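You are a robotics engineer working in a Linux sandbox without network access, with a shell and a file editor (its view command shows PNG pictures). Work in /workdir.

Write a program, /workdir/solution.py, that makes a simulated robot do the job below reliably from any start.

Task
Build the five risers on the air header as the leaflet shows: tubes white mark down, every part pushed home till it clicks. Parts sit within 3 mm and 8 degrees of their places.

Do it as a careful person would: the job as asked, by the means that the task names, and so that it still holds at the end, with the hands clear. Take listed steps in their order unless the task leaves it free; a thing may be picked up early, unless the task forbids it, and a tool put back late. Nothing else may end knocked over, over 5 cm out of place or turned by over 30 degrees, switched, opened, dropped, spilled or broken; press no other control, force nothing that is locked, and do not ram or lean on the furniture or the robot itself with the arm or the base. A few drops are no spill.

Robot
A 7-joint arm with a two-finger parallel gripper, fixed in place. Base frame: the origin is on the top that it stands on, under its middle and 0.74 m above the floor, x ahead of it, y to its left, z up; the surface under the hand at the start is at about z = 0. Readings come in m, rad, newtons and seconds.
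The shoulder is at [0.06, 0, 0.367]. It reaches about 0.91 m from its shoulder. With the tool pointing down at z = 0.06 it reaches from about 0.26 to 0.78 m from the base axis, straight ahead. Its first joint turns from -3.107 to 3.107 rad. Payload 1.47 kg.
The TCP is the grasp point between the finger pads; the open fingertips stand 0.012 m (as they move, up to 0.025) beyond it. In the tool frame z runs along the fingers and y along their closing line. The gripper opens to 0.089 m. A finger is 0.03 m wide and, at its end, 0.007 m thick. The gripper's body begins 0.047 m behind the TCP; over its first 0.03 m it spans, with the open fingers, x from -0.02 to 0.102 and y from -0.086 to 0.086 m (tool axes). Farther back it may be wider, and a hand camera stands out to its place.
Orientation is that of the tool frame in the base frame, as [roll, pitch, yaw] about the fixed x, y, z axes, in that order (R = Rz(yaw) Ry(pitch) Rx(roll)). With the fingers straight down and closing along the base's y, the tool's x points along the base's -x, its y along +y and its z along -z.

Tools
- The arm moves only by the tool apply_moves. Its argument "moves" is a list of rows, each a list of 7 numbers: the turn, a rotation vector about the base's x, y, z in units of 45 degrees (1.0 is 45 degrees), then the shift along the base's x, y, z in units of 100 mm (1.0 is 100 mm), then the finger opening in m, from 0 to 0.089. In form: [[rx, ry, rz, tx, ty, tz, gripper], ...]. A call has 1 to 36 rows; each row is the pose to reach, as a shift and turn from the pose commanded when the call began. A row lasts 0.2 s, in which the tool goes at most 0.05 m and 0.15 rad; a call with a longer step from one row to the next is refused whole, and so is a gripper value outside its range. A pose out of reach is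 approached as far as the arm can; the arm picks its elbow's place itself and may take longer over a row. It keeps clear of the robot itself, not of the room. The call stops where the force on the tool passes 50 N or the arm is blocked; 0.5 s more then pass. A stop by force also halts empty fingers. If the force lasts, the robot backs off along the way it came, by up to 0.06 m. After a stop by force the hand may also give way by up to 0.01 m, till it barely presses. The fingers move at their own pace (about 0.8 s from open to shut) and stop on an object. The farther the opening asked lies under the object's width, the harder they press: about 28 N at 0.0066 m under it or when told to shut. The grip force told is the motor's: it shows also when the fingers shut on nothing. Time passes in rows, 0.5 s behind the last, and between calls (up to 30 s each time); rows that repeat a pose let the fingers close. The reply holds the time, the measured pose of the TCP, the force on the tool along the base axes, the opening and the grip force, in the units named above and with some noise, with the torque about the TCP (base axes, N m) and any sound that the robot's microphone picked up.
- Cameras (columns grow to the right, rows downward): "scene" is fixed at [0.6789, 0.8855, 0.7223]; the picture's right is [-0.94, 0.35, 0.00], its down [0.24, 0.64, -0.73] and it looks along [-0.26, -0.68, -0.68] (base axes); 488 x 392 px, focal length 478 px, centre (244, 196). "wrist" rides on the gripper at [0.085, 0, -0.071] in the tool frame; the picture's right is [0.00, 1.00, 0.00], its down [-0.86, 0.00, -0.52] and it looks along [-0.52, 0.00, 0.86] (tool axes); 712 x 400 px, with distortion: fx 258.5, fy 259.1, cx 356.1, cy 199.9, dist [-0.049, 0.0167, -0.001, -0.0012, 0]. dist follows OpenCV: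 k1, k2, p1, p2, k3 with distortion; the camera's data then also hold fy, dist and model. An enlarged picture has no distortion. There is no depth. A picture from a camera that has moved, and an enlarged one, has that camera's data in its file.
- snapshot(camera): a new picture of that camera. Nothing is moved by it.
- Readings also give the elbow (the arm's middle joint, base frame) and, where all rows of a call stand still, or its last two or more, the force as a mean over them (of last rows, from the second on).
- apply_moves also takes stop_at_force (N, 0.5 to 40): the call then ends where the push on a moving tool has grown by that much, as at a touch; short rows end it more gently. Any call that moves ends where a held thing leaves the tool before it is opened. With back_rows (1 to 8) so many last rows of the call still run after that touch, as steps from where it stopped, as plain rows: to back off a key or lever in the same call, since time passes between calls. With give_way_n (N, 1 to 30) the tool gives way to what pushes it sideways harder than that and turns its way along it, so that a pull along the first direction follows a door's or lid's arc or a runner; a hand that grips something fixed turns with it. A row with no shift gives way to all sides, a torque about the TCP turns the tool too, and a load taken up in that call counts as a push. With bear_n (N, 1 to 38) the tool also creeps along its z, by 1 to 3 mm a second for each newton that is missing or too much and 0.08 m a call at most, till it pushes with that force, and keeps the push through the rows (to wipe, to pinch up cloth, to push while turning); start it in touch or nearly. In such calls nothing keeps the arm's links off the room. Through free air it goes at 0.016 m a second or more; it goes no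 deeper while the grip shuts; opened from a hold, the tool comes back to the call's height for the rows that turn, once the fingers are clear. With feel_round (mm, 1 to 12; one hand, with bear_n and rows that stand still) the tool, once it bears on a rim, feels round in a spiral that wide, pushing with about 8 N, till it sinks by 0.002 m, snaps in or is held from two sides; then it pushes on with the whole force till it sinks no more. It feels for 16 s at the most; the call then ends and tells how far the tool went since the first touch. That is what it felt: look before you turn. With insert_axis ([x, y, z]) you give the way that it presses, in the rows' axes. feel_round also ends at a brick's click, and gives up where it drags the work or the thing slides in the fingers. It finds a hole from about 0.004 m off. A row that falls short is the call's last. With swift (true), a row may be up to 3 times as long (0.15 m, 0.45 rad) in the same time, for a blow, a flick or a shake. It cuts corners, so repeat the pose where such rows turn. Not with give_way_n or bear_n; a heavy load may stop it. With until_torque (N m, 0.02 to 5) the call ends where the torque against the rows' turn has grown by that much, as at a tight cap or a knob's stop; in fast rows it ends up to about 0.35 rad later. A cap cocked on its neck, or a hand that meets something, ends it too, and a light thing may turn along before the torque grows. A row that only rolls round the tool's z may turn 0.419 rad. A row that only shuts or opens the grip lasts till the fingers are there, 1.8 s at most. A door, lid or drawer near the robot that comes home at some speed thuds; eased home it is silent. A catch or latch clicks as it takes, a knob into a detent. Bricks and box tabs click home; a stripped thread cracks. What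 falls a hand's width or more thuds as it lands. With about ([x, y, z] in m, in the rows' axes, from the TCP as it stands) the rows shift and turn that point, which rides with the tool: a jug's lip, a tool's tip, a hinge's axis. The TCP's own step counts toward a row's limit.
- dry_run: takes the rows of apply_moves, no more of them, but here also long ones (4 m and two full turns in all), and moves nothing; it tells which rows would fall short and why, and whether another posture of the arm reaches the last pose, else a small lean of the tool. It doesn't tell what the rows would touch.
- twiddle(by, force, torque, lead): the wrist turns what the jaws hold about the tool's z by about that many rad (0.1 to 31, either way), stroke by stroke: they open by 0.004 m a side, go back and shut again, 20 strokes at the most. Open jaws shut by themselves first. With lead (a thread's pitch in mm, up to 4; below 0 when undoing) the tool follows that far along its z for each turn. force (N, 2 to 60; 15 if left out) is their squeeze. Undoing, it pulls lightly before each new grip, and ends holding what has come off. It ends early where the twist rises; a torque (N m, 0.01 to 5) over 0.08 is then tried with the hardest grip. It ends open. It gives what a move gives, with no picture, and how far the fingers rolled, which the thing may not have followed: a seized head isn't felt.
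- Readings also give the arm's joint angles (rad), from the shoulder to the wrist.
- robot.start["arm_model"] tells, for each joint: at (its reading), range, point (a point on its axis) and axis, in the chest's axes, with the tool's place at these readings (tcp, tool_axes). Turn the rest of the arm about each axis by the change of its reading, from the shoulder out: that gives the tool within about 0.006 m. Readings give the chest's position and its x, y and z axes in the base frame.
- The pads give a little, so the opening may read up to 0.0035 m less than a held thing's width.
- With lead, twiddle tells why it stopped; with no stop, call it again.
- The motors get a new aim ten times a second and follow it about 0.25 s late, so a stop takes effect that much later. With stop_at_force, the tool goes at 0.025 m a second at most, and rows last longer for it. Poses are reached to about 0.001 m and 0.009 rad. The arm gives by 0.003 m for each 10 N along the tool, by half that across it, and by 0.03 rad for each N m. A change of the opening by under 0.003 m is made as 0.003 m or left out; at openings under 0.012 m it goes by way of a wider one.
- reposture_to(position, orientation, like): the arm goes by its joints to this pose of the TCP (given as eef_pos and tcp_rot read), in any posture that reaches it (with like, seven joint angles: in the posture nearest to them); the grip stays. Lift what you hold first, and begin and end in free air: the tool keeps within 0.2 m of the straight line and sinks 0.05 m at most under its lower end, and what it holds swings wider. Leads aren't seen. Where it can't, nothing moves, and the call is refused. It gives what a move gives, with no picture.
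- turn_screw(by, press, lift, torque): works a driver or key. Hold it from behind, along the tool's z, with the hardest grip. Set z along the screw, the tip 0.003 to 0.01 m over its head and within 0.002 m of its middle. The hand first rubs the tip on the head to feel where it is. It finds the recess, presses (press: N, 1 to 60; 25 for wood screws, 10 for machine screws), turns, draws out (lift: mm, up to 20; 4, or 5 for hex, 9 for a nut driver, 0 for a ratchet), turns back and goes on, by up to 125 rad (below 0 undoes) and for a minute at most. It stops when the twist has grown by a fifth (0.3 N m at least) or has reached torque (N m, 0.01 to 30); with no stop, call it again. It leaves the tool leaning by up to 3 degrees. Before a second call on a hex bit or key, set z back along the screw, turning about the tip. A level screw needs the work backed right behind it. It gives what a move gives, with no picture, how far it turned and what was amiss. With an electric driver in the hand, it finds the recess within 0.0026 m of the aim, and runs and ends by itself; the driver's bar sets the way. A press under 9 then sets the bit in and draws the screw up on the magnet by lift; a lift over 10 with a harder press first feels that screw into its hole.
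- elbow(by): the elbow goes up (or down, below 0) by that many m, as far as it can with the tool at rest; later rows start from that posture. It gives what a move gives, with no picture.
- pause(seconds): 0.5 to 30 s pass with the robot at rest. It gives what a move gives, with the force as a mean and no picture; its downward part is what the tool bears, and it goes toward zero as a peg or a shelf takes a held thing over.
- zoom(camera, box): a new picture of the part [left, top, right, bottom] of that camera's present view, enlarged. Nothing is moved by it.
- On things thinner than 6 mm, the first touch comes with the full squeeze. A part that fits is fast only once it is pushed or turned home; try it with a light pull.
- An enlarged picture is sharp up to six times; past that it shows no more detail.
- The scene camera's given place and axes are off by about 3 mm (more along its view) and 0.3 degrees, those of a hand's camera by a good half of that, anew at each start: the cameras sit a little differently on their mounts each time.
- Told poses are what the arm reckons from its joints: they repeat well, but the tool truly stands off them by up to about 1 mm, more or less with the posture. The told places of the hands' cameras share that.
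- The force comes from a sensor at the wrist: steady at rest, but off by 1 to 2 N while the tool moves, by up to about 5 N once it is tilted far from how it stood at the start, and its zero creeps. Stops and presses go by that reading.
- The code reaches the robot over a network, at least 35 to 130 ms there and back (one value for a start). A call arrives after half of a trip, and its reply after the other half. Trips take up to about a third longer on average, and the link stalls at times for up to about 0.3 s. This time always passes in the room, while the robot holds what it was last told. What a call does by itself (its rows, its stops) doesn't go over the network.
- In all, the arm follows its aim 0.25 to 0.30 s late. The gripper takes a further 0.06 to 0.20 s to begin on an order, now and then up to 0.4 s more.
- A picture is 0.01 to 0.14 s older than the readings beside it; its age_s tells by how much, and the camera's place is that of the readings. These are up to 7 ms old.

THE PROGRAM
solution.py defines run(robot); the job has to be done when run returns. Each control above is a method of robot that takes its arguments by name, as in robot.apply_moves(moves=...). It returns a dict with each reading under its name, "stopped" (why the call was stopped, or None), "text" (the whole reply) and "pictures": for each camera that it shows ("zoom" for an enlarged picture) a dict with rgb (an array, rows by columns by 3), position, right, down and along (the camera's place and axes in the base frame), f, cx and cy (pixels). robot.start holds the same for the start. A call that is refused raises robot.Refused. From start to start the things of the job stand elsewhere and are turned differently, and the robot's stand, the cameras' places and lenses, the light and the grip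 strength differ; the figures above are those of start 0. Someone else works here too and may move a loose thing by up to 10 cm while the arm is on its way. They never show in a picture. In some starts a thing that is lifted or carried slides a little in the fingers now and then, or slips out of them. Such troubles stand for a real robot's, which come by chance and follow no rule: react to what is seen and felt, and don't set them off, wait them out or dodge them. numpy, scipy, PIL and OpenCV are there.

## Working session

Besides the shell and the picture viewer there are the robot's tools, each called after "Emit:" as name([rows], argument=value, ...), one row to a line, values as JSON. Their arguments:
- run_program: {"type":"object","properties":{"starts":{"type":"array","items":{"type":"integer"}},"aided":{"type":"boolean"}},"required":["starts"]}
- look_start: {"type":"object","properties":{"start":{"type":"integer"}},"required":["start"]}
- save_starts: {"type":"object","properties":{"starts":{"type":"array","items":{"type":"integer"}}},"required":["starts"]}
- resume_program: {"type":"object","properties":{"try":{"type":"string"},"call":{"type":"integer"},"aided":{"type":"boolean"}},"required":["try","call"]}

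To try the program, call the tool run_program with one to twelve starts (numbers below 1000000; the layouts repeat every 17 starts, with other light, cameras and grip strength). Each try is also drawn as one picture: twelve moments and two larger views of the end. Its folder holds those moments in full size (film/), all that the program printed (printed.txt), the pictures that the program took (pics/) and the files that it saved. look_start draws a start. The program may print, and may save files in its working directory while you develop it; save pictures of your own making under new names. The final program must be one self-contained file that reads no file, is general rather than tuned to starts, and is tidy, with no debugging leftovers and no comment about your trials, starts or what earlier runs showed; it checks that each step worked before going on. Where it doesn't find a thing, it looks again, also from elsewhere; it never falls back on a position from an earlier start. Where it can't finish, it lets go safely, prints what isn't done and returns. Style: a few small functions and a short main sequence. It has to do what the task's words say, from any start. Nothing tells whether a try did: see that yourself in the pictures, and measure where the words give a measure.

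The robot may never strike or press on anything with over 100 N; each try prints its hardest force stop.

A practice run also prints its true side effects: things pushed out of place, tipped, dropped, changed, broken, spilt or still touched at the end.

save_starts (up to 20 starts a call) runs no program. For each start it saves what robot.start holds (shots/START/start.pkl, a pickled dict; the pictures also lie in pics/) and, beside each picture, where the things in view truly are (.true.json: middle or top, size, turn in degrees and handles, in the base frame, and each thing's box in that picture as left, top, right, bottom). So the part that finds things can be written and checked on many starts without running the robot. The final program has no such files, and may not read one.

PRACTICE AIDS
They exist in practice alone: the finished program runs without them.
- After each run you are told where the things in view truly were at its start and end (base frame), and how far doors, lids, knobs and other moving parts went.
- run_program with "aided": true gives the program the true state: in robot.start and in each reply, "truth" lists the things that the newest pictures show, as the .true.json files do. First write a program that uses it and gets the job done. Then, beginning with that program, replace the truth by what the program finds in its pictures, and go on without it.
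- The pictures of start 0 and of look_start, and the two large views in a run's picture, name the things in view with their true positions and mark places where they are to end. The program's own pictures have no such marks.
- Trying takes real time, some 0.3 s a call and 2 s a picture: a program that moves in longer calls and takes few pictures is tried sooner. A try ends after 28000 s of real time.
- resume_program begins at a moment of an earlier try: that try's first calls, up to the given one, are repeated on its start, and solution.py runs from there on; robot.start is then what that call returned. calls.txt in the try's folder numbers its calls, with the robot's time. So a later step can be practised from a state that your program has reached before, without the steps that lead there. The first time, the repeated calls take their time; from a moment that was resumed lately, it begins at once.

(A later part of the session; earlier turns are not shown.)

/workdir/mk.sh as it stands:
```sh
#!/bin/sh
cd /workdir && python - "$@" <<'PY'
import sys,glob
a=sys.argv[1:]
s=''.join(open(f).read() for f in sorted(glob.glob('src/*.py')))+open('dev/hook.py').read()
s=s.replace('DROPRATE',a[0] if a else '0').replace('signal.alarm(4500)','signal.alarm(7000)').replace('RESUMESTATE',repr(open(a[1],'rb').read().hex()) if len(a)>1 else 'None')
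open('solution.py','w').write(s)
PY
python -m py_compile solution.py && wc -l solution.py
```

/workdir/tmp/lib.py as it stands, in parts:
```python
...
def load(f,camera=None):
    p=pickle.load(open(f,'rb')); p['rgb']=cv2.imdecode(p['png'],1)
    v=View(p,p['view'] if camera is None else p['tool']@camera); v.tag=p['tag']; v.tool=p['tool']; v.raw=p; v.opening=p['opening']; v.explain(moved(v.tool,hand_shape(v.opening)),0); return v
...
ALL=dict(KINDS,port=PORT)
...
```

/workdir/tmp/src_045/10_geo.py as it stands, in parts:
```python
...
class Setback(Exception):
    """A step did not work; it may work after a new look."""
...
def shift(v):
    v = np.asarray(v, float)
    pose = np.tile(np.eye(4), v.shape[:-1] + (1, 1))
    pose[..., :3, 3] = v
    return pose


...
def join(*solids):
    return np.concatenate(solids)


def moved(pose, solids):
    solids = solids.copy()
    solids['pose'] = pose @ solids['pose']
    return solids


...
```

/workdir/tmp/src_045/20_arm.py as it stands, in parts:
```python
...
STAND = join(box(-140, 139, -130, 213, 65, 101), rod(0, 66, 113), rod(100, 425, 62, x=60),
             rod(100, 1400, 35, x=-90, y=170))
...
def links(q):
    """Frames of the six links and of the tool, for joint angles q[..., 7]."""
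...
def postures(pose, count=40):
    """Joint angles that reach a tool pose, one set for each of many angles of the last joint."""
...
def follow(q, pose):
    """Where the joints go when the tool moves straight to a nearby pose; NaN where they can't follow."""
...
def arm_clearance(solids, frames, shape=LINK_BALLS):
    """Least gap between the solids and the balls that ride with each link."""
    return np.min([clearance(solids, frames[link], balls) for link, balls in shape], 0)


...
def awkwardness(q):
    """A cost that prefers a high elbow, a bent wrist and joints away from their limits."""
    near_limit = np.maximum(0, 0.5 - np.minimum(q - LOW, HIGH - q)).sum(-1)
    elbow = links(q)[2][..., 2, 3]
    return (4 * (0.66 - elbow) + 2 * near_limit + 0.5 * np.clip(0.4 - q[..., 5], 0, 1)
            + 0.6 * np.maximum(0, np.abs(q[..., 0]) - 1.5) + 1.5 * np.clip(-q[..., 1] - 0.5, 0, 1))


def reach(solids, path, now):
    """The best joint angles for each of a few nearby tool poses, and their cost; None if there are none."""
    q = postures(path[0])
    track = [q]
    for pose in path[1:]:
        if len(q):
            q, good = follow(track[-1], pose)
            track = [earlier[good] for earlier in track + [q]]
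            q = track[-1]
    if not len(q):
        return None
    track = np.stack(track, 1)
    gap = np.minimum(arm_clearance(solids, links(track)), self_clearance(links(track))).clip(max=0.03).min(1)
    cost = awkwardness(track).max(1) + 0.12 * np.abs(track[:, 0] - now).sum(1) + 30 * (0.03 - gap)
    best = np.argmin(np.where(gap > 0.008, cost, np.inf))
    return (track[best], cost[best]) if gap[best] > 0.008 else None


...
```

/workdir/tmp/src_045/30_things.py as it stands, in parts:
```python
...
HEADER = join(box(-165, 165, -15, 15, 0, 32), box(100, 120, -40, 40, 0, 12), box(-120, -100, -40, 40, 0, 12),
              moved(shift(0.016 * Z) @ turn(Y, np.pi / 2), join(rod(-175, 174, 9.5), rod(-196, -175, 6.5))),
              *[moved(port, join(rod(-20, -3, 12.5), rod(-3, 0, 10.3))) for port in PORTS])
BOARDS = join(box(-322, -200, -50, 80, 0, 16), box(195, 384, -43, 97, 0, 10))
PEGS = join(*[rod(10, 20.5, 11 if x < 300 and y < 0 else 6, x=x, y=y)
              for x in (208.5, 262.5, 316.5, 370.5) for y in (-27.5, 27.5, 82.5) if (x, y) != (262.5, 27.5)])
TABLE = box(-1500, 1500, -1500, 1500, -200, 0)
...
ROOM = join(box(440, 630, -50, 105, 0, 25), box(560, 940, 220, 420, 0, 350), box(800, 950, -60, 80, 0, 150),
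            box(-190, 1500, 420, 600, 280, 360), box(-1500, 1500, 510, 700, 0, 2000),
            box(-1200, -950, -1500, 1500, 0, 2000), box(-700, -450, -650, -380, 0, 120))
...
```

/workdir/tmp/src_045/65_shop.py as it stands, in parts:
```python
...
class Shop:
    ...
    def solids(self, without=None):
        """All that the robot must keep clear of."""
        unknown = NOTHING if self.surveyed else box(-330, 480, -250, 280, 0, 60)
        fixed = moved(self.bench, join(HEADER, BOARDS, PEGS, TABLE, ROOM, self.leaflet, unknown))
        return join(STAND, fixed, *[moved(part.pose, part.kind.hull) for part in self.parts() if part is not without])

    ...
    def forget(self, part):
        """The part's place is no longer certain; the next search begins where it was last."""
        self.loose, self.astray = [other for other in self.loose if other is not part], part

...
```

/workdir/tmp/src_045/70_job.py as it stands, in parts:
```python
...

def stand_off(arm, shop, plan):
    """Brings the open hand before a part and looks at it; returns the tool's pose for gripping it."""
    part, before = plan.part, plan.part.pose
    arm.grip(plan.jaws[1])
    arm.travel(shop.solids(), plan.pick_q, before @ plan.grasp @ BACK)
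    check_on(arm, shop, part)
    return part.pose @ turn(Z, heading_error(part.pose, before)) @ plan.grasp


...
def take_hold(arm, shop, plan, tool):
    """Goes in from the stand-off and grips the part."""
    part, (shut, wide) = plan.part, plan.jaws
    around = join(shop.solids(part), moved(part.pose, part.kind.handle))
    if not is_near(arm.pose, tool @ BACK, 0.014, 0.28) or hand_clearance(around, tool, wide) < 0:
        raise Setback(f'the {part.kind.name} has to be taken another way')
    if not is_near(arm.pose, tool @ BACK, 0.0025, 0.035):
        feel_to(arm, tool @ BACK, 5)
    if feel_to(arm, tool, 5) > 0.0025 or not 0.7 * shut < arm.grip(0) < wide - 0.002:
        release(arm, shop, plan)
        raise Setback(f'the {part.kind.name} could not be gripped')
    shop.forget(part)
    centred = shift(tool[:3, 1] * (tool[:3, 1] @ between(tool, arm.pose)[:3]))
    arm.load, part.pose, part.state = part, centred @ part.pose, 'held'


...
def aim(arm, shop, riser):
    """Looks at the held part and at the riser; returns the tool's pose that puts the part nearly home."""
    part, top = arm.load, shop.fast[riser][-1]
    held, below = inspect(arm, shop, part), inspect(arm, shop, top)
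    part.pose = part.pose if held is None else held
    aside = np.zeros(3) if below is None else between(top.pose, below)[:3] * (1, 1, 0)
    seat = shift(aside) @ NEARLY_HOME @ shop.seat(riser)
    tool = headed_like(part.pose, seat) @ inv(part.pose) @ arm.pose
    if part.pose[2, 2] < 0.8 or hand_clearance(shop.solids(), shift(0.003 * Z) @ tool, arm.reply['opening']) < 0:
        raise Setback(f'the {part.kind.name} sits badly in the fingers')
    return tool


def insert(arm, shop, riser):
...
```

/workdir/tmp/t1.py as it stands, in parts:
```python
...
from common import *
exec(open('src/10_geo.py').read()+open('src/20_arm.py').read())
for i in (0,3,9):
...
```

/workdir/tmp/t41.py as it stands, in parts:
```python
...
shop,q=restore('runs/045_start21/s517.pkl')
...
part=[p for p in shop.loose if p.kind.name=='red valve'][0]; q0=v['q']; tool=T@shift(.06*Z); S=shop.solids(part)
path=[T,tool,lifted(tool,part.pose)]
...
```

```bash
cd /workdir; export OMP_NUM_THREADS=1 OPENBLAS_NUM_THREADS=1; cat > tmp/t42.py <<'E'
from t31 import *
import os
R=[]
for f in sorted(glob.glob('runs/045_*/i*.pkl')+glob.glob('runs/038_*/i*.pkl')+glob.glob('runs/03[45]_*/i*.pkl')):
    I=pickle.load(open(f,'rb')); v=pickle.load(open(f.replace('/i','/v'),'rb'))
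    if v['tag'] not in ('stand_off','aim') or (v['tag']=='aim' and not I['held']): continue
    S=join(STAND,moved(I['bench'],join(HEADER,BOARDS,PEGS,TABLE,ROOM,I['leaflet'])),*[moved(p,ALL[n].hull) for n,p in I['others']])
    T=v['tool']@shift(.06*Z) if v['tag']=='stand_off' else shift(-.05*Z)@v['tool']
    q,good=follow(v['q'],T); R.append((float(arm_clearance(S,links(q))),bool(good),v['tag'],f))
R.sort(); print(len(R),[sum(r[0]<t for r in R) for t in (.02,.008,.004,0,-.003)],'bad follow',sum(not r[1] for r in R))
for r in R[:14]: print('%.4f'%r[0],*r[1:])
E
python tmp/t42.py
```

```text
1007 [11, 1, 1, 1, 1] bad follow 2
-0.0083 True stand_off runs/045_start21/i120.pkl
0.0096 True stand_off runs/035_start23/i049.pkl
0.0098 True stand_off runs/035_start23/i101.pkl
0.0104 True stand_off runs/034_start4/i133.pkl
0.0122 True stand_off runs/035_start23/i043.pkl
0.0122 True stand_off runs/035_start23/i123.pkl
0.0177 True stand_off runs/035_start23/i039.pkl
0.0181 True stand_off runs/045_start21/i133.pkl
0.0186 True stand_off runs/035_start23/i047.pkl
0.0188 True stand_off runs/034_start4/i084.pkl
0.0191 True aim runs/035_start17/i076.pkl
0.0213 True stand_off runs/034_start16/i102.pkl
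0.0217 True aim runs/034_start16/i067.pkl
0.0219 True stand_off runs/045_start24/i162.pkl
```

```bash
cd /workdir; export OMP_NUM_THREADS=1 OPENBLAS_NUM_THREADS=1; python - <<'E'
p='src/20_arm.py'; s=open(p).read()
s=s.replace('''    """The best joint angles for each of a few nearby tool poses, and their cost; None if there are none."""
''','''    """The best joint angles for each of a few nearby tool poses, and their cost; None if there are none.

    The robot may settle for a posture close to the one asked for, so those should have room as well.
    """
''')
s=s.replace('''    cost = awkwardness(track).max(1) + 0.12 * np.abs(track[:, 0] - now).sum(1) + 30 * (0.03 - gap)
''','''    cramped = np.where(np.abs(q[:, None] - q).max(-1) < 0.45, np.maximum(0, 0.004 - gap), 0).max(1)
    cost = awkwardness(track).max(1) + 0.12 * np.abs(track[:, 0] - now).sum(1) + 30 * (0.03 - gap) + 80 * cramped
''')
open(p,'w').write(s)
p='src/70_job.py'; s=open(p).read()
s=s.replace('''def stand_off(arm''','''def arm_has_room(arm, solids, tool):
    """Whether the arm's links stay clear when the tool moves straight to a nearby pose."""
    return arm_clearance(solids, links(follow(arm.q, tool)[0])) > -0.002


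def stand_off(arm''',1)
s=s.replace('''        raise Setback(f'the {part.kind.name} has to be taken another way')
''','''        raise Setback(f'the {part.kind.name} has to be taken another way')
    if not arm_has_room(arm, around, tool):
        shop.forget(part)
        raise Setback(f'the arm has to come at the {part.kind.name} afresh')
''')
s=s.replace('''        raise Setback(f'the {part.kind.name} sits badly in the fingers')
''','''        raise Setback(f'the {part.kind.name} sits badly in the fingers')
    if not arm_has_room(arm, shop.solids(), tool):
        raise Setback('the arm has to come at the riser afresh')
''')
open(p,'w').write(s)
p='tmp/sum.py'; s=open(p).read()
s=s.replace("'thud|left","'leant|thud|left")
open(p,'w').write(s)
E
python tmp/t41.py | sed -n '/----/,$p'; time python tmp/t9.py
```

```text
----
[-0.58  1.27  0.39  1.35  0.02 -0.3  -0.51] True 0.010453696727752683
[-0.46  1.56  0.37  0.84  0.03 -0.1  -0.51] True -0.008254871338605883
[-0.58  1.2   0.39  1.41  0.04 -0.29 -0.5 ] True 0.026353861570358274
[[-0.61  1.29  0.5   1.34  0.25 -0.3  -0.8 ]
 [-0.43  1.56  0.37  0.82  0.29 -0.09 -0.75]
 [-0.61  1.22  0.52  1.38  0.36 -0.29 -0.89]] [0.03  0.014 0.03 ]
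(np.float64(8.155474219278066), array([-0.58,  1.27,  0.46,  1.33,  0.3 , -0.27, -0.8 ]), array([ 0.76, -0.11, -0.64]))
(np.float64(8.37881714419662), array([-0.63,  1.3 ,  0.52,  1.35,  0.22, -0.32, -0.8 ]), array([ 0.78, -0.11, -0.61]))
(np.float64(8.277316994559584), array([-0.63,  1.3 ,  0.52,  1.35,  0.22, -0.32, -0.8 ]), array([ 0.78, -0.11, -0.61]))
stand_off [-0.56  1.25  0.45  1.31  0.4  -0.22 -0.89] [ 0.744 -0.095 -0.661]
0: red b45 sk0 t45 r0 6.3; red b-105 sk0 t15 r-0 9.5; [sil b89 sk86 t53 r-3 9.5 j59 h2->3.6] 30s
1: (shut silencer b-90 sk90 t9 r9 5.1 j59 h2) [whi b-135 sk0 t45 r0 4.4 j31 h2->4.3] [end b-135 sk0 t45 r0 4.1 j31 h2->3.9] 51s
2: (shut green valve b-105 sk0 t15 r-0 3.3 j31 h2) 49s
3: (shut dust plug b90 sk0 t0 r0 4.8 j28 h2) whi b-90 sk0 t0 r-0 6.3; [red b84 sk-83 t55 r1 10.9 j67 h2->5.2] 45s
4: [whi b-105 sk0 t15 r-0 3.8 j31 h2->5.4] end b-90 sk0 t0 r-0 6.1; red b75 sk0 t15 r0 6.2; [red b-90 sk-90 t49 r0 8.4 j67 h2->4.4] 35s
5: gre b75 sk0 t15 r0 6.9; end b-90 sk0 t0 r-0 6.7; red b75 sk0 t15 r0 6.9; [gau b105 sk-0 t75 r0 6.2 j31 h9->2.6] 43s
6: (shut coupler b-120 sk0 t30 r-0 4.2 j31 h2) (shut dust plug b-137 sk3 t47 r-0 9.3 j24 h2) [end b-120 sk0 t30 r-0 4.9 j31 h2->4.3] red b-105 sk0 t15 r-0 8.1; red b75 sk0 t15 r0 6.0; sil b-75 sk0 t29 r-0 6.6; 84s
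7: (shut red valve b85 sk83 t32 r-2 7.4 j67 h2) (shut green valve b-90 sk0 t0 r-0 2.7 j31 h2) [end b-90 sk90 t1 r-0 4.5 j33 h2->3.1] 68s
8: [cou b-90 sk-90 t28 r-0 5.9 j71 h2->4.2] 45s
9: (shut silencer b-90 sk-72 t5 r5 6.6 j63 h2) red b75 sk0 t15 r0 6.4; [cou b90 sk90 t36 r0 6.0 j67 h2->3.5] 44s
10: (shut red valve b-91 sk-85 t47 r3 8.1 j63 h2) (shut green valve b75 sk0 t15 r-0 2.8 j31 h2) (shut end cap b90 sk90 t40 r0 7.6 j37 h2) [whi b-120 sk0 t30 r-0 4.3 j31 h2->4.8] red b60 sk0 t30 r0 6.8; cou b45 sk0 t45 r0 6.3; 46s
11: (shut red valve b-90 sk-89 t15 r-0 5.3 j63 h2) [cou b-90 sk-90 t34 r-0 5.2 j71 h2->3.6] 37s
12: whi b60 sk0 t30 r0 6.3; [end b-91 sk87 t60 r-2 7.2 j37 h2->3.5] cou b90 sk0 t0 r0 7.3; 44s
13: (shut coupler b90 sk89 t24 r-0 5.0 j71 h2) [red b90 sk90 t18 r0 6.3 j63 h2->4.2] [red b90 sk77 t13 r-13 10.2 j63 h2->4.4] [dus b120 sk-0 t60 r-0 6.8 j28 h9->5.3] 86s
14: (shut coupler b-90 sk0 t0 r-0 2.5 j31 h2) gre b-90 sk0 t0 r-0 9.5; whi b-75 sk0 t15 r-0 9.3; red b-90 sk0 t0 r-0 7.7; 61s
15: (shut coupler b60 sk0 t30 r0 4.2 j29 h2) [end b-90 sk90 t39 r-0 5.8 j37 h2->4.1] [sil b-90 sk-90 t38 r5 6.1 j63 h2->3.2] [cou b-90 sk-90 t22 r0 4.8 j67 h2->3.0] 36s
16: whi b-90 sk0 t0 r-0 11.1; red b60 sk0 t30 r0 6.3; 27s
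real	7m0.027s
user	7m2.596s
sys	1m29.415s
```

```bash
cd /workdir; export OMP_NUM_THREADS=1 OPENBLAS_NUM_THREADS=1; cat >> tmp/t41.py <<'E'
print('====')
Q=postures(path[0]); 
for q in Q[Q[:,1]>0]:
    t=[q]; ok=True
    for p in path[1:]:
        n,g=follow(t[-1],p); t.append(n); ok&=bool(g)
    t=A(t); print(q.round(2),ok,arm_clearance(S,links(t)).min().round(3),awkwardness(t).max().round(2),t[1].round(2))
E
python tmp/t41.py | sed -n '/====/,$p'
```

```text
====
[-0.51  1.35  0.53  0.85  2.14 -0.18 -2.7 ] False 0.03 5.18 [-0.53  1.88  2.1   0.57  0.84 -0.71 -2.96]
[-0.72  1.78  1.68  0.85  1.   -0.67 -2.7 ] False -0.139 240.19 [ 0.73  8.06 -6.15 11.51  0.71  2.85  6.72]
[-0.49  1.32  0.47  0.9   2.06 -0.14 -2.56] False 0.03 3.96 [-0.71  1.81  1.64  0.85  1.03 -0.64 -2.7 ]
[-0.74  1.69  1.47  0.9   1.08 -0.59 -2.56] False -0.067 38.19 [ 3.82  3.61 -3.07  4.13  2.01  3.2   5.04]
[-0.44  1.29  0.38  0.96  2.01 -0.09 -2.41] False -0.108 18.02 [-0.19  1.53 -0.06  0.72  1.22  0.08 -1.22]
[-0.74  1.61  1.29  0.96  1.13 -0.52 -2.41] False -0.134 79.57 [-1.71  5.08  2.46  5.2  -2.    1.73 -1.78]
[-0.37  1.25  0.23  1.01  1.99 -0.02 -2.27] False 0.027 2.74 [-0.27  1.56  0.1   0.67  1.11  0.04 -1.27]
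[-0.72  1.54  1.14  1.01  1.15 -0.46 -2.27] False -0.057 74.03 [ 0.87  0.98  2.92 -1.98  1.54 -0.07 -4.18]
[-0.27  1.22  0.03  1.06  2.02  0.07 -2.12] False 0.03 2.8 [-0.22  1.57 -0.05  0.64  1.3   0.09 -1.31]
[-0.71  1.48  1.02  1.06  1.12 -0.42 -2.12] False 0.03 2.32 [-0.41  1.51  0.36  0.83  0.61 -0.1  -1.03]
[-0.13  1.22 -0.21  1.1   2.08  0.19 -1.97] False 0.03 2.83 [-0.15  1.59 -0.28  0.63  1.55  0.17 -1.33]
[-0.69  1.44  0.94  1.1   1.07 -0.38 -1.97] False 0.029 2.76 [-0.24  1.57  0.02  0.66  1.23  0.07 -1.31]
[ 0.02  1.26 -0.46  1.15  2.15  0.31 -1.83] False 0.03 2.84 [-0.08  1.62 -0.52  0.64  1.78  0.25 -1.32]
[-0.68  1.41  0.87  1.15  0.99 -0.36 -1.83] False -0.07 2.76 [-0.26  1.57  0.07  0.66  1.15  0.05 -1.28]
[ 0.16  1.34 -0.71  1.19  2.24  0.44 -1.68] False 0.03 2.85 [-0.01  1.66 -0.75  0.66  1.98  0.33 -1.28]
[-0.67  1.38  0.81  1.19  0.9  -0.34 -1.68] False 0.03 2.73 [-0.28  1.56  0.14  0.68  1.05  0.02 -1.25]
[ 0.27  1.45 -0.94  1.22  2.34  0.56 -1.53] False 0.02 2.9 [ 0.05  1.71 -0.98  0.69  2.16  0.42 -1.22]
[-0.66  1.36  0.75  1.22  0.8  -0.33 -1.53] False 0.03 2.69 [-0.31  1.56  0.2   0.7   0.95 -0.   -1.21]
[ 0.36  1.59 -1.15  1.26  2.45  0.67 -1.39] True -0.01 3.02 [ 0.1   1.79 -1.2   0.72  2.32  0.49 -1.15]
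[-0.65  1.34  0.7   1.26  0.69 -0.32 -1.39] False 0.03 2.64 [-0.34  1.56  0.26  0.72  0.82 -0.03 -1.15]
[ 0.42  1.75 -1.34  1.29  2.56  0.77 -1.24] True -0.027 3.4 [ 0.14  1.87 -1.4   0.76  2.46  0.56 -1.06]
[-0.64  1.32  0.65  1.29  0.59 -0.31 -1.24] False 0.03 2.59 [-0.36  1.56  0.31  0.75  0.69 -0.05 -1.07]
[-0.63  1.31  0.6   1.31  0.48 -0.31 -1.1 ] False 0.03 2.54 [-0.39  1.56  0.34  0.78  0.56 -0.07 -0.98]
[-0.62  1.3   0.55  1.33  0.36 -0.31 -0.95] False 0.025 2.5 [-0.41  1.56  0.36  0.8   0.42 -0.08 -0.87]
[-0.61  1.29  0.5   1.34  0.25 -0.3  -0.8 ] True 0.014 2.47 [-0.43  1.56  0.37  0.82  0.29 -0.09 -0.75]
[-0.59  1.28  0.45  1.35  0.14 -0.3  -0.66] True 0.003 2.46 [-0.44  1.56  0.37  0.83  0.16 -0.1  -0.63]
[-0.58  1.27  0.4   1.35  0.02 -0.3  -0.51] True -0.008 2.46 [-0.46  1.56  0.37  0.84  0.03 -0.1  -0.51]
[-0.57  1.27  0.34  1.35 -0.09 -0.3  -0.37] True -0.018 2.48 [-0.47  1.57  0.37  0.84 -0.1  -0.1  -0.39]
[-0.55  1.27  0.29  1.35 -0.21 -0.3  -0.22] False -0.027 2.53 [-0.49  1.58  0.37  0.83 -0.23 -0.1  -0.27]
[-0.53  1.26  0.24  1.33 -0.32 -0.31 -0.07] False -0.032 2.59 [-0.5   1.59  0.37  0.81 -0.37 -0.09 -0.15]
[-0.52  1.26  0.19  1.32 -0.44 -0.31  0.07] False -0.031 2.66 [-0.51  1.6   0.38  0.79 -0.5  -0.07 -0.04]
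[-0.5   1.27  0.13  1.29 -0.55 -0.31  0.22] False -0.026 2.76 [-0.53  1.62  0.41  0.76 -0.64 -0.06  0.06]
[-0.48  1.27  0.08  1.27 -0.66 -0.32  0.37] False -0.019 2.86 [-0.55  1.64  0.45  0.74 -0.77 -0.04  0.15]
[-0.46  1.28  0.03  1.24 -0.76 -0.33  0.51] False -0.019 2.96 [-0.57  1.66  0.51  0.71 -0.91 -0.01  0.22]
[-1.1   1.84  1.38  1.2  -2.28  0.48  0.66] False -0.02 3.61 [-0.75  1.95  1.49  0.67 -2.01  0.35  0.3 ]
[-0.44  1.28 -0.03  1.2  -0.86 -0.34  0.66] False -0.02 3.05 [-0.59  1.68  0.58  0.68 -1.03  0.02  0.27]
[-1.04  1.69  1.18  1.16 -2.18  0.36  0.8 ] False -0.02 3.51 [-0.72  1.88  1.28  0.64 -1.83  0.27  0.34]
[-0.42  1.3  -0.09  1.16 -0.96 -0.35  0.8 ] False -0.02 3.13 [-0.61  1.7   0.65  0.67 -1.13  0.04  0.3 ]
[-0.96  1.56  0.97  1.12 -2.1   0.23  0.95] False -0.02 3.42 [-0.69  1.81  1.06  0.63 -1.62  0.19  0.36]
[-0.39  1.31 -0.16  1.12 -1.04 -0.37  0.95] False -0.026 3.19 [-0.62  1.72  0.72  0.65 -1.23  0.07  0.33]
[-0.87  1.47  0.77  1.07 -2.04  0.11  1.1 ] False -0.02 3.3 [-0.65  1.75  0.85  0.64 -1.39  0.12  0.35]
[-0.35  1.33 -0.25  1.07 -1.1  -0.4   1.1 ] False -0.015 2.88 [-0.58  1.64  0.54  0.73 -0.97 -0.02  0.25]
[-0.77  1.41  0.58  1.03 -2.    0.01  1.24] False -0.035 3.14 [-0.61  1.7   0.66  0.66 -1.15  0.05  0.31]
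[-0.3   1.36 -0.37  1.03 -1.14 -0.45  1.24] False -0.06 172.94 [-2.28  2.27 -1.9  -3.26 -1.14  0.97  2.9 ]
[-0.69  1.38  0.42  0.98 -2.   -0.07  1.39] False -0.03 6.47 [-0.67  1.71  0.76  0.71 -1.25  0.08  0.3 ]
[-0.25  1.4  -0.51  0.98 -1.14 -0.5   1.39] False -0.092 45.39 [ 2.93  4.99 -3.51  8.4   0.44  1.74  5.14]
[-0.63  1.37  0.31  0.92 -2.04 -0.13  1.53] False -0.094 113.63 [-0.07  1.5  -0.75 -0.43 -7.47 -0.58  8.09]
[-0.19  1.45 -0.69  0.92 -1.1  -0.57  1.53] False -0.062 103.76 [-2.74  1.16  0.97  2.78  0.72 -0.12 -2.64]
[-0.58  1.37  0.24  0.87 -2.11 -0.17  1.68] False 0.024 4.96 [-0.48  1.77 -1.74 -0.02 -0.83 -0.58  2.41]
[-0.14  1.53 -0.9   0.87 -1.03 -0.64  1.68] False -0.05 75.42 [  3.14  11.07   6.15  17.13  -0.58   1.62 -10.06]
[-0.55  1.38  0.2   0.82 -2.21 -0.2   1.83] False -0.036 2.8 [-0.09  1.64 -0.83  0.88 -0.99 -0.64  1.58]
[-0.11  1.61 -1.12  0.82 -0.93 -0.71  1.83] False -0.126 51.41 [ 0.6   6.19  1.25 10.3  -2.47  6.55 -0.86]
[-0.53  1.4   0.18  0.76 -2.33 -0.22  1.97] False -0.013 2.42 [-0.11  1.58 -0.49  0.98 -1.01 -0.51  1.27]
[-0.09  1.69 -1.36  0.76 -0.81 -0.77  1.97] False -0.054 176.87 [-1.17  0.39 -0.81  4.12 -1.07 -1.93 -0.64]
[-0.52  1.41  0.19  0.71 -2.47 -0.23  2.12] False 0.007 2.55 [-0.18  1.48 -0.11  1.01 -1.32 -0.32  1.21]
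[-0.1   1.78 -1.62  0.71 -0.67 -0.82  2.12] False 0.03 3.44 [-0.18  1.44 -0.85  1.06 -0.87 -0.59  1.27]
[-0.51  1.42  0.21  0.66 -2.63 -0.25  2.27] False -0.021 4.87 [-0.28  1.26  0.25  1.23 -1.74 -0.1   1.24]
[-0.13  1.85 -1.89  0.66 -0.51 -0.85  2.27] False 0.03 4.98 [-0.27  1.69 -1.25  0.49 -0.89 -0.55  1.87]
[-0.51  1.44  0.26  0.63 -2.81 -0.26  2.41] False -0.044 37.31 [-0.63  0.38  0.75  2.96 -0.78  0.67 -0.38]
```

```bash
cd /workdir; ./mk.sh 0; cp -r src tmp/src_047
```

```text
1974 solution.py
```

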